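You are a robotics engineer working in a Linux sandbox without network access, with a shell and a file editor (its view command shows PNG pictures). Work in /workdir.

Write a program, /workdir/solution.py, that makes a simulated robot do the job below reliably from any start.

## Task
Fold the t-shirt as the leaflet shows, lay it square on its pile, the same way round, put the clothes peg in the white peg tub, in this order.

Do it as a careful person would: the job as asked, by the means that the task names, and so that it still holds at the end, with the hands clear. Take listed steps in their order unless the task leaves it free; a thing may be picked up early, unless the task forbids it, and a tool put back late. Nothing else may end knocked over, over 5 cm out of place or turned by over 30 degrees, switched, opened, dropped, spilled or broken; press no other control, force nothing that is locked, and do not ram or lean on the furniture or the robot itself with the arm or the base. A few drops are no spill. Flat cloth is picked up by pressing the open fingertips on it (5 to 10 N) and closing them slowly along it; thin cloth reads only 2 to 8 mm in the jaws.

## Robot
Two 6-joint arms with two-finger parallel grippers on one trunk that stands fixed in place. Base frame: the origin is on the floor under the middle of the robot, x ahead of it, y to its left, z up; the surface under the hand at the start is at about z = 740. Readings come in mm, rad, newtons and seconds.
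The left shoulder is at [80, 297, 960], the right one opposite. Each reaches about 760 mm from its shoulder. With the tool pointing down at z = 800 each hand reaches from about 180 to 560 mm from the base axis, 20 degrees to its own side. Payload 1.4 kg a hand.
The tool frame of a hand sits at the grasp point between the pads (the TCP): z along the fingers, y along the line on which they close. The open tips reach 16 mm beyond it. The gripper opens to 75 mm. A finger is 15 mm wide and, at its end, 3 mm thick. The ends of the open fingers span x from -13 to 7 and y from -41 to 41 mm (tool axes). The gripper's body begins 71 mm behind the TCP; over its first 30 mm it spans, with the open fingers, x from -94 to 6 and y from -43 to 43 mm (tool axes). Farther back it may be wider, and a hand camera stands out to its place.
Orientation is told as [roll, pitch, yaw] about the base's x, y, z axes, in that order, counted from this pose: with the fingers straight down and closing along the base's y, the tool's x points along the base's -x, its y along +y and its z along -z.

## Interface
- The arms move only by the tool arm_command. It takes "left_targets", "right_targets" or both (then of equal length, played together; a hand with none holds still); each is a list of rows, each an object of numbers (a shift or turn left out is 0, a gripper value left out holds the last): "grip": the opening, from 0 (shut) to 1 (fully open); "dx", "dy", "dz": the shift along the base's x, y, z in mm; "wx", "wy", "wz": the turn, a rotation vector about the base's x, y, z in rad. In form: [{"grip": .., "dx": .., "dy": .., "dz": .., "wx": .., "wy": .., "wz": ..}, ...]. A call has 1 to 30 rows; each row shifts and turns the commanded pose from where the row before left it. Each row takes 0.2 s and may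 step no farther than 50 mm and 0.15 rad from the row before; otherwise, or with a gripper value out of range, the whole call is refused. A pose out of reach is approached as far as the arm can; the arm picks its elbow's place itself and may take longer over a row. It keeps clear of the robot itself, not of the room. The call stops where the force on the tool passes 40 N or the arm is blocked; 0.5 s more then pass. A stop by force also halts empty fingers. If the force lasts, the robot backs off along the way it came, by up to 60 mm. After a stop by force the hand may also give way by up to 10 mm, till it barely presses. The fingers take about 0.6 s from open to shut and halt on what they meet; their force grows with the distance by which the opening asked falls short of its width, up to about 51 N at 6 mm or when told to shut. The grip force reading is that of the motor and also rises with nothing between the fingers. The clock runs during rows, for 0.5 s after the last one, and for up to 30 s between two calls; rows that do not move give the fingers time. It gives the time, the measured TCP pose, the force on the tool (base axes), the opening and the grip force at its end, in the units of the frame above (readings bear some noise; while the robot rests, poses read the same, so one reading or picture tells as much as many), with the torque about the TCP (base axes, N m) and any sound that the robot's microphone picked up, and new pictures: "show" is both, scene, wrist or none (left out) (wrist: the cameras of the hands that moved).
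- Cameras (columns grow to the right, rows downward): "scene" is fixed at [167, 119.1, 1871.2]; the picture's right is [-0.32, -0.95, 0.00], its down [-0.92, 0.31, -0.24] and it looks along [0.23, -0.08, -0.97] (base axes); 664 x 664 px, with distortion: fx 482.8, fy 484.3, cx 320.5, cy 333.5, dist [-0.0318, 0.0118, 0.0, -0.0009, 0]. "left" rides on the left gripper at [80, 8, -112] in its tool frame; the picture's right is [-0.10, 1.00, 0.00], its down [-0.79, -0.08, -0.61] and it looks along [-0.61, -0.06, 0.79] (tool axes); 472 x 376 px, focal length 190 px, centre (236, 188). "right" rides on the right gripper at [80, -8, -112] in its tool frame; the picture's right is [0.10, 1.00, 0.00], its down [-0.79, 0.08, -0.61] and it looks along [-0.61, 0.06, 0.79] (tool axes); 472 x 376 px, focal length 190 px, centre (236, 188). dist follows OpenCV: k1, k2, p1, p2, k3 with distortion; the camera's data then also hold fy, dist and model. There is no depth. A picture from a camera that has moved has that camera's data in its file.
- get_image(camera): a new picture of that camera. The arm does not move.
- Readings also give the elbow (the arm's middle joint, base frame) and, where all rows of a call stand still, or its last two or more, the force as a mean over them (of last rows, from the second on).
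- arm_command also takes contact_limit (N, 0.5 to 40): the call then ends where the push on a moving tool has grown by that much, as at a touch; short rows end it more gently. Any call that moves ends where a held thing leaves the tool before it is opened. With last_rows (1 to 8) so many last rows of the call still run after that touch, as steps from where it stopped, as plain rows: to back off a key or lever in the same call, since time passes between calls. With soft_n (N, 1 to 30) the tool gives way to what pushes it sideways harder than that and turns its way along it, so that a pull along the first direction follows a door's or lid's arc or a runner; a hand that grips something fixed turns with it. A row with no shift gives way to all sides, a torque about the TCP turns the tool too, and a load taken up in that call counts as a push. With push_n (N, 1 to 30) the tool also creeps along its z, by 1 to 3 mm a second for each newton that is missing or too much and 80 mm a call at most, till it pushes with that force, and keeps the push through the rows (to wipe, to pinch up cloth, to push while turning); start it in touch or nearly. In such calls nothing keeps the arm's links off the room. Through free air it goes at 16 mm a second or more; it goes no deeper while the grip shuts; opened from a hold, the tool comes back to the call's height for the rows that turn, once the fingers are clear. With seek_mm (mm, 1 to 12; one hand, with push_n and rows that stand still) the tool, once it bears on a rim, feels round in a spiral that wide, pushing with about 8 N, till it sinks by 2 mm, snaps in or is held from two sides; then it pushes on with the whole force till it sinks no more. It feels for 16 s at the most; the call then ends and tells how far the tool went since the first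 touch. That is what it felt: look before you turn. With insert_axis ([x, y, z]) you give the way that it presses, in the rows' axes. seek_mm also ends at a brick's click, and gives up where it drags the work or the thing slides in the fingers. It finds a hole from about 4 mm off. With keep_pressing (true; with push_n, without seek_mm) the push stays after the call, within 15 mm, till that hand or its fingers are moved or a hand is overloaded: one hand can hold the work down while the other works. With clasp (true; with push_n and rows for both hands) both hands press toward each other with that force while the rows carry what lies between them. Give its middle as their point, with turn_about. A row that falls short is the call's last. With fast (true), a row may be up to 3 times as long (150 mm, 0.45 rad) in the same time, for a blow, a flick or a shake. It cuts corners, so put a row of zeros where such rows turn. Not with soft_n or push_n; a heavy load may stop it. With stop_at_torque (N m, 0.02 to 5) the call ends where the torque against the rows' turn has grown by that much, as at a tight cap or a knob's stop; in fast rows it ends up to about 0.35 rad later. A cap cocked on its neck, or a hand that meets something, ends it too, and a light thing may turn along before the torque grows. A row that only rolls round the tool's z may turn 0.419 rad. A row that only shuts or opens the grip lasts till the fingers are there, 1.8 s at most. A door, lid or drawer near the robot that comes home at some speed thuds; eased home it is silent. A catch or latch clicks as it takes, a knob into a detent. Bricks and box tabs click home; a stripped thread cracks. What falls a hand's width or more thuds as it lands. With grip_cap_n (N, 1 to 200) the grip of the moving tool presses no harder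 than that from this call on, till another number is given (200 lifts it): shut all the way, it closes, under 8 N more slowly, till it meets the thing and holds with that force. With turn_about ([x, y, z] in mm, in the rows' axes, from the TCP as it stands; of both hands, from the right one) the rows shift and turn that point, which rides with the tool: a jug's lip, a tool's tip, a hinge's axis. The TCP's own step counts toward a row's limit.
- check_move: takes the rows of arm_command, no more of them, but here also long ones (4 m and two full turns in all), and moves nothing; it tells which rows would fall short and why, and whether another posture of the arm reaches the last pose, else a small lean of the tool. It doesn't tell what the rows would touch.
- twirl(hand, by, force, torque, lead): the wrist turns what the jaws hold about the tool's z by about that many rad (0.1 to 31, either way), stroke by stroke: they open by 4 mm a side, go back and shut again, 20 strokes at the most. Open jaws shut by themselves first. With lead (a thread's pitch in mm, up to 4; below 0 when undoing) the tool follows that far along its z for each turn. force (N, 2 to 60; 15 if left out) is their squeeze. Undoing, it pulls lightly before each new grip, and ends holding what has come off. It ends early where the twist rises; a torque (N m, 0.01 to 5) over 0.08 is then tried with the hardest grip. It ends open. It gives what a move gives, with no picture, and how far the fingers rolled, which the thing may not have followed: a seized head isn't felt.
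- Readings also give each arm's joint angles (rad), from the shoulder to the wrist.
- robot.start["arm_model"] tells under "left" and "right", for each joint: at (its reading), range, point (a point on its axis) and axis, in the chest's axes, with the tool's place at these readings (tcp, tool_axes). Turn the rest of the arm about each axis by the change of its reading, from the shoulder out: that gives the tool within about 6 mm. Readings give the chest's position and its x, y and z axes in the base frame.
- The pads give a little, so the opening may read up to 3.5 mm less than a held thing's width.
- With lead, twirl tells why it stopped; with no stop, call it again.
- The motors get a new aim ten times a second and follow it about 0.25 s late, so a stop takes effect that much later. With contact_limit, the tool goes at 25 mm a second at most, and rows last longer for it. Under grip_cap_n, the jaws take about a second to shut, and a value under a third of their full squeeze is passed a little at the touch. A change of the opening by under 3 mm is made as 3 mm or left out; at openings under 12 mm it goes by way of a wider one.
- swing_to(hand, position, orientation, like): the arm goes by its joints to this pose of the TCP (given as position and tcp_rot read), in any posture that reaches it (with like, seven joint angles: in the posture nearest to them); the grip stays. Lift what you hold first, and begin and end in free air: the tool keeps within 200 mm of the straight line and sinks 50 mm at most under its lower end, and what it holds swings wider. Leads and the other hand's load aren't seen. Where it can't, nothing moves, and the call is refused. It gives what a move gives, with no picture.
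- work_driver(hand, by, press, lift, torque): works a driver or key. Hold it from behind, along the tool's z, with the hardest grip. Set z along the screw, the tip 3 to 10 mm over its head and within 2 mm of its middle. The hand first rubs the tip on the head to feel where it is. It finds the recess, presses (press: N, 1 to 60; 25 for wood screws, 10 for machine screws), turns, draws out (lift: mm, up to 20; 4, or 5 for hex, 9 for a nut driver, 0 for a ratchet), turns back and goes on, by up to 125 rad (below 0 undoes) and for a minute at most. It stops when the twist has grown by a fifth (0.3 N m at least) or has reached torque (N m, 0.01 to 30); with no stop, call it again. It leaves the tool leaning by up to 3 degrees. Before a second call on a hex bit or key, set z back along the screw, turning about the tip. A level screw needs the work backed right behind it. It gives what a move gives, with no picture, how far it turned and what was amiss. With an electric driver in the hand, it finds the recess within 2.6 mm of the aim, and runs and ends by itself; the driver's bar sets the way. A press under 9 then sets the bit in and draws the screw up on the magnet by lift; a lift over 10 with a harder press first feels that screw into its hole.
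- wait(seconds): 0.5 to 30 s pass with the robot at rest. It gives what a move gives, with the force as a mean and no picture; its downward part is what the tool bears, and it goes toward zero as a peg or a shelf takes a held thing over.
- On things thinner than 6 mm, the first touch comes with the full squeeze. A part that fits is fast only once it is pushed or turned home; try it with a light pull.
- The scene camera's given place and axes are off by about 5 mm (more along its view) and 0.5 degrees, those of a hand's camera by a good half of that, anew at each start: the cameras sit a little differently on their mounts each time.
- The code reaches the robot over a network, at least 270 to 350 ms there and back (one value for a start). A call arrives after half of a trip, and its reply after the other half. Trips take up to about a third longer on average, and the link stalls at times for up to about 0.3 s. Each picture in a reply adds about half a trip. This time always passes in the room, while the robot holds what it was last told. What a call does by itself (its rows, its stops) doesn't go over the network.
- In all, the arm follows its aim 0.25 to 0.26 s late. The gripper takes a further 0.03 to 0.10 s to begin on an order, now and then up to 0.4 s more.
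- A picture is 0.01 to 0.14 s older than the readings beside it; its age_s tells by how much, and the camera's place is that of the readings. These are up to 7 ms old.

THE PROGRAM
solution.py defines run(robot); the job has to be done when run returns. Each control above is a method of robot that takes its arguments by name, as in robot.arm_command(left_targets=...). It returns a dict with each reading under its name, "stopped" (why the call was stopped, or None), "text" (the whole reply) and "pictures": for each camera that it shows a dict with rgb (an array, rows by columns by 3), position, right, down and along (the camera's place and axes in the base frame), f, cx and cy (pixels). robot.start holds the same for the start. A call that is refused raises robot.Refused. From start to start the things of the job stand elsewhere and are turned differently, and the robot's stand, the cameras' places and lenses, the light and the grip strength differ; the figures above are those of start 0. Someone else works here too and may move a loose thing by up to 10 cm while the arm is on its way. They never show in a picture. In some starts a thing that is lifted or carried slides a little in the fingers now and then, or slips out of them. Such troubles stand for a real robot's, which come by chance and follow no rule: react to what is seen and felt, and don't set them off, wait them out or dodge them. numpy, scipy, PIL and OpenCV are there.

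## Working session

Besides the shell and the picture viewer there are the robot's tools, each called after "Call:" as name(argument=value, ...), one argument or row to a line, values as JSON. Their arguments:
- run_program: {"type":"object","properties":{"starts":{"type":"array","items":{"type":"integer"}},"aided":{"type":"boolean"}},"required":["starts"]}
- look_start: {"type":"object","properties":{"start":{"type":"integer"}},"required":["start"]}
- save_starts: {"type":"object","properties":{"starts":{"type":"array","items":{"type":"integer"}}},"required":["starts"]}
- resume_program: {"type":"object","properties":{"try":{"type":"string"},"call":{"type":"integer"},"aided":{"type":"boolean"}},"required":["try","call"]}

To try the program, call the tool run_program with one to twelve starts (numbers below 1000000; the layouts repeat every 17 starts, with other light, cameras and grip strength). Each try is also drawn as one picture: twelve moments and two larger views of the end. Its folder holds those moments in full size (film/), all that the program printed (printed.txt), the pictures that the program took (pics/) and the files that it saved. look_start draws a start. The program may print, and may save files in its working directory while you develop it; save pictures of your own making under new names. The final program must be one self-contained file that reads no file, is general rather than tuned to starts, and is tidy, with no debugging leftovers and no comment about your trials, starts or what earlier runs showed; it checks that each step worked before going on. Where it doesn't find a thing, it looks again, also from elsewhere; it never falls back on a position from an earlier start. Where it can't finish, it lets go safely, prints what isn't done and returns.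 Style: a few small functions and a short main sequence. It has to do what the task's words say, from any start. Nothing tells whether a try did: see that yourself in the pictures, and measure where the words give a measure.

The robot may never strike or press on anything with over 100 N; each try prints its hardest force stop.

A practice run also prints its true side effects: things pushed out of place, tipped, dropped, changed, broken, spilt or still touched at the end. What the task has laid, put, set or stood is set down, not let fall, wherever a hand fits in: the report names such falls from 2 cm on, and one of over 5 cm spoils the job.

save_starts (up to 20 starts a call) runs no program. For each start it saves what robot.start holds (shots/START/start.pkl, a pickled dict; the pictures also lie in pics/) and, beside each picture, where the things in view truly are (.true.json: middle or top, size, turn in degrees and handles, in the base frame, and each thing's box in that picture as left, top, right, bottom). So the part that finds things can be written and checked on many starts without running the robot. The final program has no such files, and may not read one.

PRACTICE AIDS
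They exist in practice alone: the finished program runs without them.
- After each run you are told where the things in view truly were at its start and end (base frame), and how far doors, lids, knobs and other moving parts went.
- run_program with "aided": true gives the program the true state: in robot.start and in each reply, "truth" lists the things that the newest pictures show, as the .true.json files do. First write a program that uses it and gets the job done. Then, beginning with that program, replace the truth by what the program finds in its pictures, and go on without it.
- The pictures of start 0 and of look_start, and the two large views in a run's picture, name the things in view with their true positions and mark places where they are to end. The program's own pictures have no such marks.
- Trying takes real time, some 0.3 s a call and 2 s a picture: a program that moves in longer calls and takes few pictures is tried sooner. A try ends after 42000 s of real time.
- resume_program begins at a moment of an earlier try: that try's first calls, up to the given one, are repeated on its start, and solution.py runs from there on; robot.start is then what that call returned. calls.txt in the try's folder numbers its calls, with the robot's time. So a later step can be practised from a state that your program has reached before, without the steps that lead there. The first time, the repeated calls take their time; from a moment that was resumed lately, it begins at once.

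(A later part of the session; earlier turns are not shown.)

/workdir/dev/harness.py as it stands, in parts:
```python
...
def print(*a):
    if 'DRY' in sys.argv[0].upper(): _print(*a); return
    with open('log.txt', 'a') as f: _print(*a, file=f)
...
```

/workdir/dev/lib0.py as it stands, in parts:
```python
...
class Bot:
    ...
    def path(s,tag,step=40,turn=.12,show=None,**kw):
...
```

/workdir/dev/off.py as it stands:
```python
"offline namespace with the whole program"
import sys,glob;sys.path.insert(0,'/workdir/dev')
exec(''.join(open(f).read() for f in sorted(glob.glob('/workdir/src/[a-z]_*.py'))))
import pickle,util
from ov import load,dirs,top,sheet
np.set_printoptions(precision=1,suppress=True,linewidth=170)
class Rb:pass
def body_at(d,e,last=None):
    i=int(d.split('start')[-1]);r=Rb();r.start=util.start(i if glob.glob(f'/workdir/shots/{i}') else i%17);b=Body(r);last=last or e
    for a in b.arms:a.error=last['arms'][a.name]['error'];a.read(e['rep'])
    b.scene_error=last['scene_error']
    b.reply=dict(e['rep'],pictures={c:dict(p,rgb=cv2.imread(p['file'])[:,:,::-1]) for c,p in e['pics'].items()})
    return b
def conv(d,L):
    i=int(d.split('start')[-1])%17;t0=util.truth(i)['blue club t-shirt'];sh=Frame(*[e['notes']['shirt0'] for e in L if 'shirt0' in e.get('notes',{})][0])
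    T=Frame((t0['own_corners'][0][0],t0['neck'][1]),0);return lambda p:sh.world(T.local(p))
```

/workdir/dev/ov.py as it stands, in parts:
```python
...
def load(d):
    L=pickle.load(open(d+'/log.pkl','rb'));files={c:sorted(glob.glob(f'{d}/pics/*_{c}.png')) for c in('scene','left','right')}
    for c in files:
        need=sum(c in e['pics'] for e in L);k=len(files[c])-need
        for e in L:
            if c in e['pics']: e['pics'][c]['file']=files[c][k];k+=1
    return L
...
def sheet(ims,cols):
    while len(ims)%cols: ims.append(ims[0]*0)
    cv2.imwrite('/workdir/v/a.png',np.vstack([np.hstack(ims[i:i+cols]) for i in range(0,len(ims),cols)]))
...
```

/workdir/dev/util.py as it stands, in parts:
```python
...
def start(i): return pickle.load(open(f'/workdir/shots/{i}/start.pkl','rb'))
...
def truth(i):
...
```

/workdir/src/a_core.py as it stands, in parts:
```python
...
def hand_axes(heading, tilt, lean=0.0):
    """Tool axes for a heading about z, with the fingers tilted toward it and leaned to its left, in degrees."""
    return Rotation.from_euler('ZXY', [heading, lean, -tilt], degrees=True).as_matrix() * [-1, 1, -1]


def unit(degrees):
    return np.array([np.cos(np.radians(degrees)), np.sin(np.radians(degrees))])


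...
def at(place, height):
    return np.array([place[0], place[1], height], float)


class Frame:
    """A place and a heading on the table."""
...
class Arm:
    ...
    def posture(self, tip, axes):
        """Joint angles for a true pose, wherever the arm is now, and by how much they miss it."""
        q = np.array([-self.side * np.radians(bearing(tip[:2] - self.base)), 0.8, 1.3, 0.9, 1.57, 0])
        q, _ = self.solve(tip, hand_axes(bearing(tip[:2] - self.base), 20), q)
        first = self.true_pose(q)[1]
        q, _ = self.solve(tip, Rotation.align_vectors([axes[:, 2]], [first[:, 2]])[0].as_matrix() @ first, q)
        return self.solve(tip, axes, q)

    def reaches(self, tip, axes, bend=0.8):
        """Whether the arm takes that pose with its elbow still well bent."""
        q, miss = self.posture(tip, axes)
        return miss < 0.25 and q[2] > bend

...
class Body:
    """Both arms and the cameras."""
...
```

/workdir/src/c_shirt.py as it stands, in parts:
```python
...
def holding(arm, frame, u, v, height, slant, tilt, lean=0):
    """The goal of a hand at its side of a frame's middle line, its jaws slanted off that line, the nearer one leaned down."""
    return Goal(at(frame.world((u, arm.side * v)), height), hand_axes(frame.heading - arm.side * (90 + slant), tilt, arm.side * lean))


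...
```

```bash
cd /workdir; cat > /tmp/a.py <<'E'
import sys,pickle,glob,numpy as np
np.set_printoptions(precision=1,suppress=True,linewidth=200)
for d in sorted(glob.glob(f'/workdir/runs/01[234]_start*'),key=lambda s:(s.split('/')[-1][:3],int(s.split('start')[-1]))):
    L=pickle.load(open(d+'/log.pkl','rb'))
    for i,e in enumerate(L):
        if e['rep']['stopped'] and e['who']=='pinch':
            print(d[-12:],i,e['rep']['stopped'][:230]); 
            for h in e['moved']: print('      ',h,np.degrees(e['arms'][h]['q']).round(),L[i-1]['arms'][h]['tip'],e['arms'][h]['tip'])
E
python /tmp/a.py | head -70; python - <<'E'
import pickle
L=pickle.load(open('/workdir/runs/014_start1/log.pkl','rb'))
for e in L:
    if e['rep']['stopped']: print(e['rep']['text'][:1800]);break
E
```

```text
s/012_start3 54 stopped in row 12 (left hand): the force on the tool passed its limit at 40 N (the readings are from after the stop); the commanded pose is now the measured one
       left [ 24.  13. 155.  -4.  62. -59.] [269.9 160.9 773.8] [268.4 159.3 741.3]
s/012_start3 60 stopped in row 5 (left hand): the force on the tool passed its limit at 40 N (the readings are from after the stop); the commanded pose is now the measured one
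       left [ 25.  11. 156.  -3.  65. -59.] [272.6 160.4 775.4] [263.9 165.4 743.2]
s/012_start6 54 stopped in row 5 (left hand): the force on the tool passed its limit at 40 N (the readings are from after the stop); the commanded pose is now the measured one
       left [ 29.  10. 158.  -9.  68. -54.] [265.  152.9 774.4] [258.8 156.7 744.3]
s/012_start6 60 stopped in row 5 (left hand): the force on the tool passed its limit at 40 N (the readings are from after the stop); the commanded pose is now the measured one
       left [ 29.  10. 157.  -8.  67. -54.] [265.6 153.4 774.2] [259.4 156.  744.6]
s/014_start1 49 stopped in row 5 (right hand): the force on the tool passed its limit at 40 N (the readings are from after the stop); the commanded pose is now the measured one
       left [ 51.  26. 131.  -2.  76. -39.] [270.1  -2.6 775.4] [265.4   3.5 737.9]
       right [ 29.   8. 158. -11.  66. -56.] [ 266.8 -157.3  775.5] [ 261.  -159.2  743.8]
s/014_start1 84 stopped in row 6 (right hand): the force on the tool passed its limit at 40 N (the readings are from after the stop); the commanded pose is now the measured one
       left [ 39.  26. 128.  18.  79. -94.] [329.   80.3 785.6] [321.4  86.1 740.5]
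       right [ 36.  15. 156. -24.  55. -60.] [261.8 -85.2 785. ] [259.8 -86.9 748.8]
s/014_start1 91 stopped in row 5 (right hand): the force on the tool passed its limit at 40 N (the readings are from after the stop); the commanded pose is now the measured one
       left [ 39.  26. 128.  19.  79. -95.] [331.1  80.3 778.2] [322.7  86.9 741.5]
       right [ 35.  15. 156. -23.  54. -60.] [264.9 -87.5 778.4] [257.4 -90.5 748.8]
s/014_start2 50 stopped in row 5 (right hand): the force on the tool passed its limit at 40 N (the readings are from after the stop); the commanded pose is now the measured one
       left [ 46.  23. 139.  -5.  74. -43.] [271.1  36.1 774.9] [268.1  41.5 743. ]
       right [ 37.  14. 151. -11.  69. -50.] [ 273.7 -116.1  773.4] [ 271.7 -117.6  745.5]
s/014_start2 85 stopped in row 14 (right hand): the force on the tool passed its limit at 40 N (the readings are from after the stop); the commanded pose is now the measured one
       left [ 35.  23. 135.  19.  79. -87.] [313.4 123.4 787.2] [295.6 135.2 742. ]
       right [ 37.  25. 140. -10.  49. -71.] [280.  -47.4 787.5] [282.7 -46.1 746.8]
s/014_start3 62 stopped in row 11 (left hand): the force on the tool passed its limit at 40 N (the readings are from after the stop); the commanded pose is now the measured one
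       left [ 28.  17. 148.   2.  62. -63.] [285.3 132.  776.3] [277.8 133.7 739.3]
s/014_start4 54 stopped in row 9 (left hand): the force on the tool passed its limit at 40 N (the readings are from after the stop); the commanded pose is now the measured one
       left [ 49.  21. 141.  -8.  76. -43.] [273.4  41.7 767.6] [271.3  42.9 743.2]
       right [ 36.  17. 148.  -5.  67. -51.] [ 274.5 -105.5  767.6] [ 273.3 -107.2  740. ]
s/014_start4 86 stopped in row 6 (left hand): the force on the tool passed its limit at 40 N (the readings are from after the stop); the commanded pose is now the measured one
       left [ 47.  21. 135.  10.  84. -79.] [303.8  77.3 786.7] [299.2  81.7 748.2]
       right [ 28.  20. 148.  -0.  47. -82.] [268.8 -92.4 785. ] [262.4 -96.5 743.3]
s/014_start5 70 stopped in row 6 (right hand): the force on the tool passed its limit at 40 N (the readings are from after the stop); the commanded pose is now the measured one
       left [ 36.  14. 149.  -4.  78. -90.] [316.6 127.4 786.3] [312.3 130.2 747.6]
       right [ 42.  22. 152. -25.  62. -60.] [265.7 -42.4 785.1] [263.1 -47.  744.9]
s/014_start5 76 stopped in row 6 (right hand): the force on the tool passed its limit at 40 N (the readings are from after the stop); the commanded pose is now the measured one
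       left [ 36.  14. 149.  -3.  78. -89.] [317.9 129.6 786.1] [313.3 132.1 748.2]
       right [ 42.  22. 152. -25.  61. -61.] [266.9 -46.3 785.5] [264.6 -47.5 746.4]
s/014_start8 51 stopped in row 5 (right hand): the force on the tool passed its limit at 40 N (the readings are from after the stop); the commanded pose is now the measured one
       left [ 52.  26. 132.  -2.  77. -39.] [270.7   2.3 775.2] [266.2   9.  738. ]
       right [ 30.  12. 154.  -8.  68. -61.] [ 276.5 -151.5  775. ] [ 270.9 -154.2  744.6]
s/014_start8 93 stopped in row 15 (right hand): the force on the tool passed its limit at 40 N (the readings are from after the stop); the commanded pose is now the measured one
       left [ 36.  27. 127.  21.  78. -99.] [337.1 108.7 786.2] [334.4 110.6 738.5]
       right [ 37.  22. 149. -22.  56. -62.] [271.4 -66.  786.7] [272.6 -64.3 745.1]
/014_start10 85 stopped in row 13 (right hand): the force on the tool passed its limit at 40 N (the readings are from after the stop); the commanded pose is now the measured one
       left [ 32.  24. 132.  20.  80. -94.] [338.3 132.  786.8] [328.8 138.1 741.9]
       right [ 41.  22. 146. -16.  58. -59.] [276.  -40.  786.3] [268.2 -45.  741.4]
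t: 150.5
left_position: [270.9, 18.9, 756.6]
left_tcp_rot: [0.093, -0.466, -1.639]
left_contact_force: [1.3, -2.0, -3.1]
left_ft_torque: [-0.05, -0.05, 0.02]
left_gripper_width: 33.0
left_gripper_force: 0.1
left_joint angles: [0.892, 0.461, 0.0, 2.293, -0.028, 1.333, -0.675]
left_elbow: [146.0, 192.9, 1196.0]
right_position: [266.8, -147.2, 769.5]
right_tcp_rot: [-0.175, -0.571, 1.623]
right_contact_force: [-0.6, -1.5, 6.0]
right_ft_torque: [-0.09, 0.18, 0.09]
right_gripper_width: 32.6
right_gripper_force: 0.6
right_joint angles: [0.506, 0.143, 0.0, 2.756, -0.195, 1.157, -0.97]
right_elbow: [109.9, -271.9, 1221.0]
left joints allow a turn about the tool's z of: [1.396, -2.793]
right joints allow a turn about the tool's z of: [0.873, -0.698]
chest position: [0.0, -0.0, 960.0]
chest axes: [[1.0, 0.0, 0.0001], [0.0, 1.0, 0.0], [-0.0001, 0.0, 1.0]]
stops so far: 1, the hardest at 40 N
stopped in row 5 (right hand): the force on the tool passed its limit at 40 N (the readings are from after the stop); the commanded pose is now the measured one
```

```bash
cd /workdir; python - <<'E'
import sys;sys.path.insert(0,'dev')
import util,cv2,numpy as np,glob
ims=[cv2.resize(util.start(i)['pictures']['scene']['rgb'][90:460,:,::-1],None,fx=.8,fy=.8,interpolation=cv2.INTER_AREA) for i in (1,3,6,7,8,12)]
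cv2.imwrite('v/a.png',np.vstack([np.hstack(ims[:3]),np.hstack(ims[3:])]))
for i in range(17):
    T=util.truth(i);print(i,[(k[:12],np.round(v.get('centre') or v.get('top') or [0,0])[:2].astype(int).tolist()) for k,v in T.items() if 'leaf' in k or 'tub' in k or 'peg' in k])
print(list(T))
E
```

```text
0 [('clothes peg', [428, -221]), ('peg tub', [584, 408]), ('leaflet', [758, 354])]
1 [('clothes peg', [291, -291]), ('white peg tu', [597, 289])]
2 [('clothes peg', [386, -232]), ('white peg tu', [566, 408]), ('peg tub', [566, 408]), ('leaflet', [756, 326])]
3 [('clothes peg', [397, -182]), ('white peg tu', [632, 454]), ('peg tub', [632, 454])]
4 [('clothes peg', [379, -260]), ('white peg tu', [591, 393]), ('peg tub', [591, 393]), ('leaflet', [764, 305])]
5 [('clothes peg', [405, -200]), ('white peg tu', [559, 431]), ('peg tub', [559, 431])]
6 [('clothes peg', [346, -184]), ('white peg tu', [533, 503]), ('peg tub', [533, 503])]
7 [('clothes peg', [346, -375]), ('white peg tu', [602, 287])]
8 [('clothes peg', [333, -308]), ('white peg tu', [597, 306]), ('peg tub', [597, 306])]
9 [('clothes peg', [323, -333]), ('white peg tu', [588, 283]), ('peg tub', [588, 283])]
10 [('clothes peg', [322, -224]), ('white peg tu', [562, 449]), ('peg tub', [562, 449])]
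11 [('clothes peg', [399, -231]), ('white peg tu', [587, 365]), ('peg tub', [587, 365])]
12 [('clothes peg', [305, -345]), ('white peg tu', [605, 261])]
13 [('clothes peg', [290, -190]), ('white peg tu', [593, 421]), ('peg tub', [593, 421])]
14 [('clothes peg', [327, -169]), ('white peg tu', [560, 517]), ('peg tub', [560, 517])]
15 [('clothes peg', [316, -231]), ('white peg tu', [544, 477])]
16 [('clothes peg', [341, -282]), ('white peg tu', [587, 331]), ('peg tub', [587, 331]), ('leaflet', [772, 256])]
['blue club t-shirt', 'clothes peg', 'white peg tub', 'pile', 'pile0', 'peg tub', 'field tray', 'leaflet']
```

View /workdir/v/a.png

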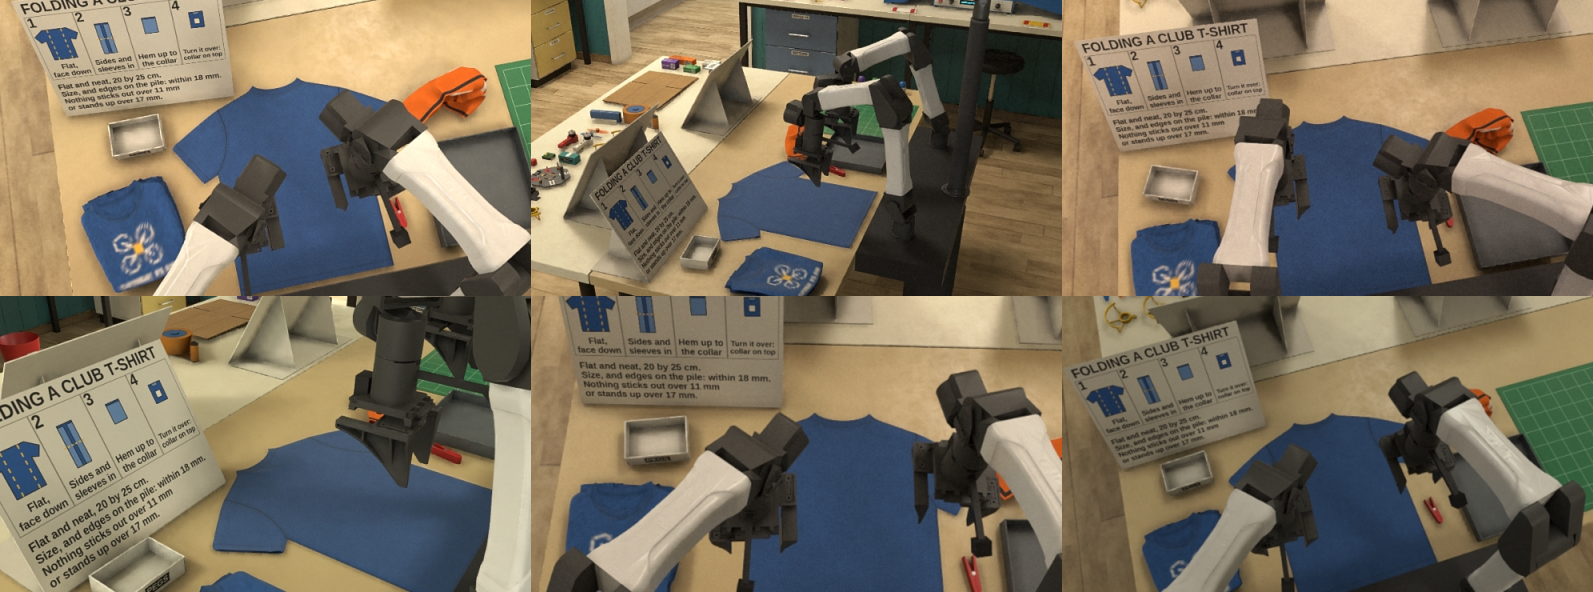

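```bash
cd /workdir; cat > /tmp/a.py <<'E'
import sys;sys.path.insert(0,'/workdir/dev')
from off import *
r=Rb();r.start=util.start(0);b=Body(r);R=b.right;Lf=b.left
print(R.points, R.tcp, np.degrees(R.low),np.degrees(R.high))
F=Frame((0,0),0)
print('elbow at hem; rows y, cols tilt 0..50')
for x in 262,280:
  for y in -68,-110,-160,-210:
    print(x,y,[int(np.degrees(R.posture(*holding(R,F,x,-y,742,0,t,7)[:2])[0][2])) for t in (0,10,20,30,40,50)])
print('max radial reach right, toward (450,400)')
d=unit(62)
for z in 800,900,1000,1030:
  out=[]
  for tilt in 50,60,70,80,90,100:
    rr=max([0]+[k for k in range(600,860,5) if R.reaches(at(R.base+k*d,z),hand_axes(62,tilt),0.55)]);out.append(rr)
  print(z,out)
E
python /tmp/a.py
```

```text
[[  60.  -300.   919.1]
 [  77.9 -308.9  960. ]
 [ 103.8 -321.8 1222.4]
 [ 328.4 -433.9 1247.6]
 [ 362.9 -451.1 1173.1]
 [ 327.  -433.6 1138.3]] [ 280.9 -433.6 1008.1] [-144.   -84.    28.6  -84.    20.1 -114. ] [169.  114.  166.2  84.  160.4 114. ]
elbow at hem; rows y, cols tilt 0..50
262 -68 [121, 130, 139, 147, 153, 158]
262 -110 [130, 138, 146, 153, 158, 161]
262 -160 [140, 146, 153, 158, 161, 161]
262 -210 [148, 153, 157, 159, 159, 156]
280 -68 [118, 127, 135, 143, 150, 154]
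280 -110 [127, 135, 142, 149, 154, 157]
280 -160 [137, 143, 149, 154, 156, 157]
280 -210 [145, 149, 153, 155, 155, 152]
max radial reach right, toward (450,400)
800 [690, 725, 750, 765, 770, 765]
900 [675, 715, 745, 770, 785, 785]
1000 [630, 680, 720, 755, 775, 785]
1030 [615, 665, 710, 745, 770, 785]
```

```bash
cd /workdir; python - <<'E'
import pickle,glob
for s in (0,5,9):
    L=pickle.load(open(f'runs/007_start{s}/log.pkl','rb'))
    print(s,[(i,e['who'][:7],''.join(c[0] for c in e['pics'])) for i,e in enumerate(L) if i>55 and e['pics']])
E
cat dev/raw.py; cat dev/ov.py | head -40
```

```text
0 [(57, 'fold_he', 'srl'), (58, 'fold_he', 'srl'), (59, 'fold_he', 'srl'), (61, 'look', 'rl'), (62, 'look', 'rl'), (63, 'park', 's'), (68, 'pinch', 'l'), (69, 'transfe', 'sl'), (70, 'transfe', 'sl'), (71, 'transfe', 'sl'), (72, 'transfe', 'sl'), (74, 'look', 'l'), (75, 'look', 'l'), (76, 'look', 'l'), (77, 'look', 'l'), (78, 'run', 's')]
5 [(58, 'fold_he', 'sl'), (59, 'fold_he', 'sl'), (60, 'fold_he', 'sl'), (62, 'look', 'rl'), (63, 'look', 'rl'), (64, 'park', 's'), (68, 'pinch', 'l'), (69, 'transfe', 'sl'), (70, 'transfe', 'sl'), (71, 'transfe', 'sl'), (72, 'transfe', 'sl'), (74, 'look', 'l'), (75, 'look', 'l'), (76, 'look', 'l'), (77, 'look', 'l'), (78, 'run', 's')]
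9 [(59, 'fold_he', 'srl'), (60, 'fold_he', 'srl'), (61, 'fold_he', 'srl'), (63, 'look', 'rl'), (64, 'look', 'rl'), (65, 'park', 's'), (72, 'pinch', 'l'), (73, 'transfe', 'sl'), (74, 'transfe', 'sl'), (75, 'transfe', 'sl'), (76, 'transfe', 'sl'), (78, 'look', 'l'), (79, 'look', 'l'), (80, 'look', 'l'), (81, 'look', 'l'), (82, 'run', 's')]
"raw.py RUN 'start:index:cam,...' cols scale"
import sys;sys.path.insert(0,'/workdir/dev')
from ov import *
run,cols,s=sys.argv[1],int(sys.argv[3]),float(sys.argv[4]);ims=[];Ls={}
for it in sys.argv[2].split(','):
    st,i,c=it.split(':');c={'l':'left','r':'right','s':'scene'}[c]
    if st not in Ls: Ls[st]=load(dirs(run,[int(st)])[-1])
    im=cv2.imread(Ls[st][int(i)-1]['pics'][c]['file']);im=cv2.resize(im,(int(472*s),int(376*s)) if c!='scene' or 1 else None,interpolation=cv2.INTER_AREA)
    cv2.putText(im,it,(3,18),0,.6,(0,0,255),2);ims.append(im)
sheet(ims,cols)
"ov.py RUN step cols scale [starts]: top-down scene views in the shirt frame, for each start of a round; step = index among scene pictures of parked arms"
import sys,glob,pickle,cv2,numpy as np
sys.path.insert(0,'/workdir/src');sys.path.insert(0,'/workdir/dev')
from a_core import *
import util
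class Rb:pass
def load(d):
    L=pickle.load(open(d+'/log.pkl','rb'));files={c:sorted(glob.glob(f'{d}/pics/*_{c}.png')) for c in('scene','left','right')}
    for c in files:
        need=sum(c in e['pics'] for e in L);k=len(files[c])-need
        for e in L:
            if c in e['pics']: e['pics'][c]['file']=files[c][k];k+=1
    return L
def body_at(d,e,last=None):
    i=int(d.split('start')[-1]);r=Rb();r.start=util.start(i if glob.glob(f'/workdir/shots/{i}') else i%17);b=Body(r);last=last or e
    for a in b.arms:a.error=last['arms'][a.name]['error'];a.read(e['rep'])
    b.scene_error=last['scene_error']
    b.reply=dict(e['rep'],pictures={c:dict(p,rgb=cv2.imread(p['file'])[:,:,::-1]) for c,p in e['pics'].items()})
    return b
def top(view,fr,us,vs,s,z=746,raw=None):
    g=grid(np.arange(us[1],us[0],-1/s),np.arange(vs[1],vs[0],-1/s),z);g[...,:2]=fr.world(g[...,:2])
    im=view.sample(view.rgb if raw is None else raw,g)[:,:,::-1]
    return np.clip((np.clip(im,0,255)/255)**.8*290,0,255).astype('u1').copy()
def sheet(ims,cols):
    while len(ims)%cols: ims.append(ims[0]*0)
    cv2.imwrite('/workdir/v/a.png',np.vstack([np.hstack(ims[i:i+cols]) for i in range(0,len(ims),cols)]))
def dirs(run,starts=None):
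    ds=sorted(glob.glob(f'/workdir/runs/{run}*start*'),key=lambda d:(d.split('/')[-1][:3],int(d.split('start')[-1])))
    return [d for d in ds if starts is None or int(d.split('start')[-1]) in starts]
if __name__=='__main__':
    run,steps,cols,s=sys.argv[1],[int(x) for x in sys.argv[2].split(',')],int(sys.argv[3]),float(sys.argv[4]);ims=[]
    vs=eval(sys.argv[6]) if len(sys.argv)>6 else (-220,220)
    for d in dirs(run,eval(sys.argv[5]) if len(sys.argv)>5 else None):
        L=load(d);E=[e for e in L if 'shirt' in e.get('notes',{})];fr=Frame(*E[0]['notes']['shirt'])
        for k in steps:
            e=E[min(k,len(E)-1)];b=body_at(d,e);v=[v for v in b.views() if v.arm is None][0]
            im=top(v,fr,(-30,520),vs,s,raw=b.reply['pictures']['scene']['rgb'])
            for y in(-104,104):
                for u in range(0,500,20):cv2.circle(im,(int((vs[1]-y)*s),int((520-u)*s)),1,(0,0,255),-1)
            cv2.putText(im,d.split('start')[-1]+':'+str(k),(3,18),0,.6,(0,0,255),2);ims.append(im)
```

```bash
cd /workdir; python - <<'E'
import sys;sys.path.insert(0,'dev')
from ov import *
ims=[]
for s,ii in ((0,(69,70,71,78)),(5,(69,70,71,78)),(9,(73,74,75,82))):
    L=load(f'runs/007_start{s}')
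    for i in ii:
        im=cv2.imread(L[i]['pics']['scene']['file']);h,w=im.shape[:2];im=im[int(h*.15):int(h*.75),:int(w*.75)]
        ims.append(cv2.resize(im,(400,320),interpolation=cv2.INTER_AREA))
sheet(ims,4)
E
```

```text
(no output)
```

View /workdir/v/a.png

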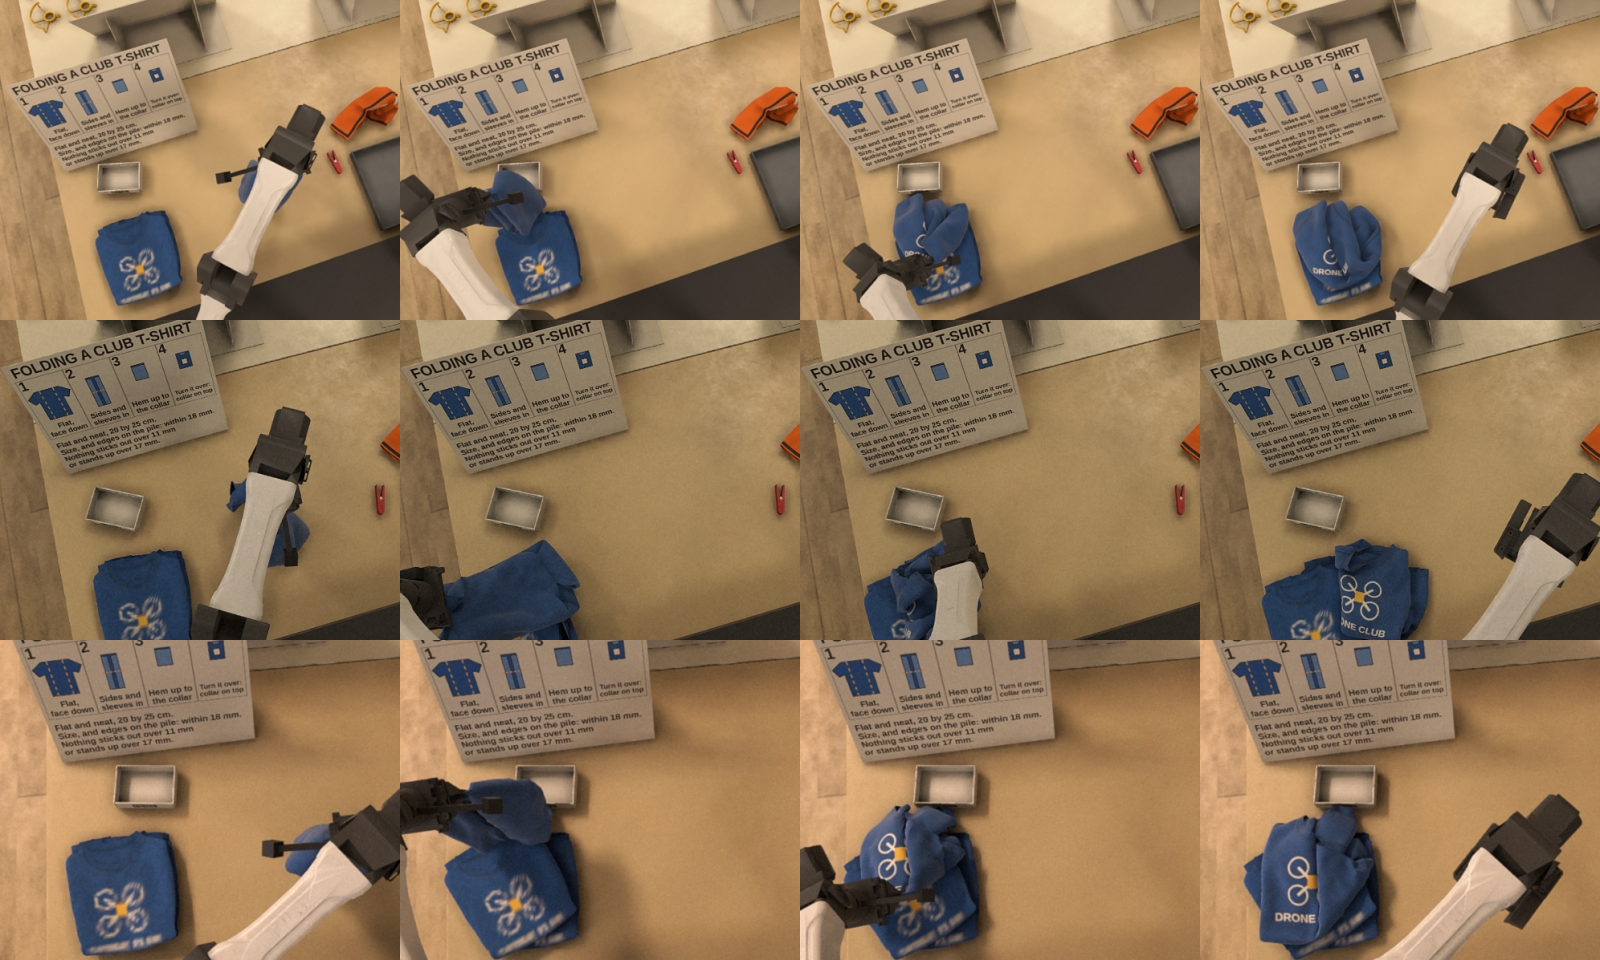

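```bash
cd /workdir; cat dev/moved.py; for r in 012 013 014; do python dev/moved.py $r 2>&1 | cut -c1-200 | head -24; done; cat runs/014_start0/printed.txt | tail -5 | cut -c1-600
```

```text
import sys;sys.path.insert(0,'/workdir/dev')
from ov import *
for d in dirs(sys.argv[1]):
    L=load(d);seen={};out=[]
    for i,e in enumerate(L):
        for t in e['rep'].get('truth',[]):
            if 'club' in t['name'] or 'centre' not in t: continue
            p=np.r_[t['centre'],t.get('yaw',0)];k=t['name'];old=seen.setdefault(k,[])
            if not any(np.abs(p-o).max()<4 for o in old):
                if len(old)>=(2 if 'folded' in k else 1): out.append(f"{i+1}:{e['who'][:5]} {k[:6]} {p.astype(int).tolist()}")
                old.append(p)
    if out: print(d[-8:],'; '.join(out))
2_start1 59:let_g leafle [1001, 65, 873, 90]; 103:unhan folded [363, 320, 771, -79]; 103:unhan folded [377, 322, 750, -81]
2_start2 54:let_g leafle [1001, 115, 873, 90]
2_start5 94:scoop clothe [418, -198, 748, -17]; 99:unhan folded [317, 411, 771, -96]; 99:unhan folded [325, 399, 750, -98]
2_start6 123:shove folded [310, 509, 771, -88]; 123:shove folded [321, 503, 750, -90]
2_start7 99:unhan folded [373, 302, 771, -92]; 99:unhan folded [382, 293, 750, -94]
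2_start8 56:let_g leafle [1001, 65, 873, 90]; 95:unhan folded [382, 343, 771, -92]; 95:unhan folded [391, 335, 750, -94]
_start11 53:let_g leafle [1001, 115, 873, 90]; 98:unhan folded [379, 395, 771, -92]; 98:unhan folded [388, 385, 750, -94]
_start12 56:let_g leafle [1001, 15, 873, 90]; 123:shove folded [363, 304, 771, -88]; 123:shove folded [376, 301, 750, -89]
3_start0 54:pick_ clothe [436, -219, 802, 5]; 55:trave clothe [344, 29, 846, 2]; 56:hover clothe [340, 27, 787, 1]; 57:hover clothe [343, 24, 771, 0]; 58:hover clothe [342, 22, 762, 0]; 59:hover cloth
3_start2 61:pick_ clothe [391, -228, 797, 20]; 62:trave clothe [342, 32, 846, 5]; 63:hover clothe [340, 31, 792, 4]; 64:hover clothe [345, 24, 773, 3]; 65:set_d clothe [345, 25, 750, 3]; 66:set_d clot
3_start6 56:pick_ clothe [349, -187, 800, -1]; 57:trave clothe [346, 18, 842, -1]; 58:hover clothe [346, 19, 789, -2]; 59:hover clothe [344, 17, 773, -2]; 60:set_d clothe [351, 8, 750, -2]; 61:set_d c
3_start9 56:pick_ clothe [333, -334, 797, -1]; 57:trave clothe [350, 32, 843, 2]; 58:hover clothe [344, 27, 788, 1]; 59:hover clothe [343, 22, 769, 2]; 60:set_d clothe [345, 18, 750, 1]; 61:set_d clot
4_start0 99:pick_ clothe [429, -222, 797, 4]; 100:trave clothe [351, 27, 839, 0]; 101:hover clothe [350, 28, 789, -1]; 102:hover clothe [349, 22, 773, -1]; 103:hover clothe [352, 20, 766, -1]; 104:set
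4_start1 102:pick_ clothe [300, -292, 801, 8]; 103:trave clothe [348, 27, 842, 1]; 104:hover clothe [347, 27, 788, 0]; 105:hover clothe [346, 24, 771, 0]; 106:hover clothe [348, 24, 763, 0]; 107:set_d
4_start2 104:pick_ clothe [390, -232, 795, 17]; 105:trave clothe [345, 30, 843, 2]; 106:hover clothe [340, 27, 790, 1]; 107:hover clothe [341, 26, 771, 1]; 109:hover clothe [342, 24, 759, 1]; 110:set_
4_start4 103:pick_ clothe [377, -260, 797, 11]; 104:trave clothe [341, 26, 839, 2]; 105:hover clothe [343, 28, 789, 1]; 106:hover clothe [342, 27, 775, 1]; 107:set_d clothe [342, 29, 756, 1]; 108:set_
4_start5 94:pick_ clothe [400, -217, 748, -22]; 95:pick_ clothe [403, -218, 782, -21]; 96:trave clothe [336, 5, 823, -3]; 97:hover clothe [338, 9, 770, -4]; 98:hover clothe [335, 8, 756, -3]; 101:set_
4_start6 103:pick_ clothe [351, -185, 802, -1]; 104:trave clothe [348, 22, 841, -1]; 105:hover clothe [345, 20, 789, -2]; 106:hover clothe [345, 17, 774, -2]; 107:hover clothe [348, 15, 767, -2]; 108:
4_start7 102:pick_ clothe [351, -376, 798, -15]; 103:trave clothe [345, 24, 839, 1]; 104:hover clothe [344, 25, 788, 0]; 105:hover clothe [349, 16, 773, 0]; 106:set_d clothe [352, 21, 751, 0]; 113:pic
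4_start8 100:pick_ clothe [409, -324, 748, 9]; 108:pick_ clothe [411, -325, 794, 6]; 109:trave clothe [334, 22, 845, 0]; 110:hover clothe [332, 21, 786, -1]; 111:hover clothe [331, 9, 764, -2]; 112:ho
4_start9 100:pick_ clothe [329, -333, 801, -1]; 101:trave clothe [350, 30, 840, 3]; 102:hover clothe [346, 26, 789, 2]; 103:hover clothe [347, 21, 773, 1]; 104:set_d clothe [344, 17, 755, 2]; 105:set_
_start10 96:pick_ clothe [325, -223, 801, 3]; 97:trave clothe [333, 27, 850, 2]; 98:hover clothe [333, 27, 798, 1]; 99:hover clothe [340, 21, 774, 0]; 100:set_d clothe [340, 18, 756, 0]; 101:set_d clo
_start12 105:pick_ clothe [315, -345, 791, 9]; 106:trave clothe [340, 24, 837, 2]; 107:hover clothe [338, 24, 782, 1]; 108:hover clothe [340, 17, 765, 2]; 109:set_d clothe [351, 18, 756, 0]; 110:set_d
```

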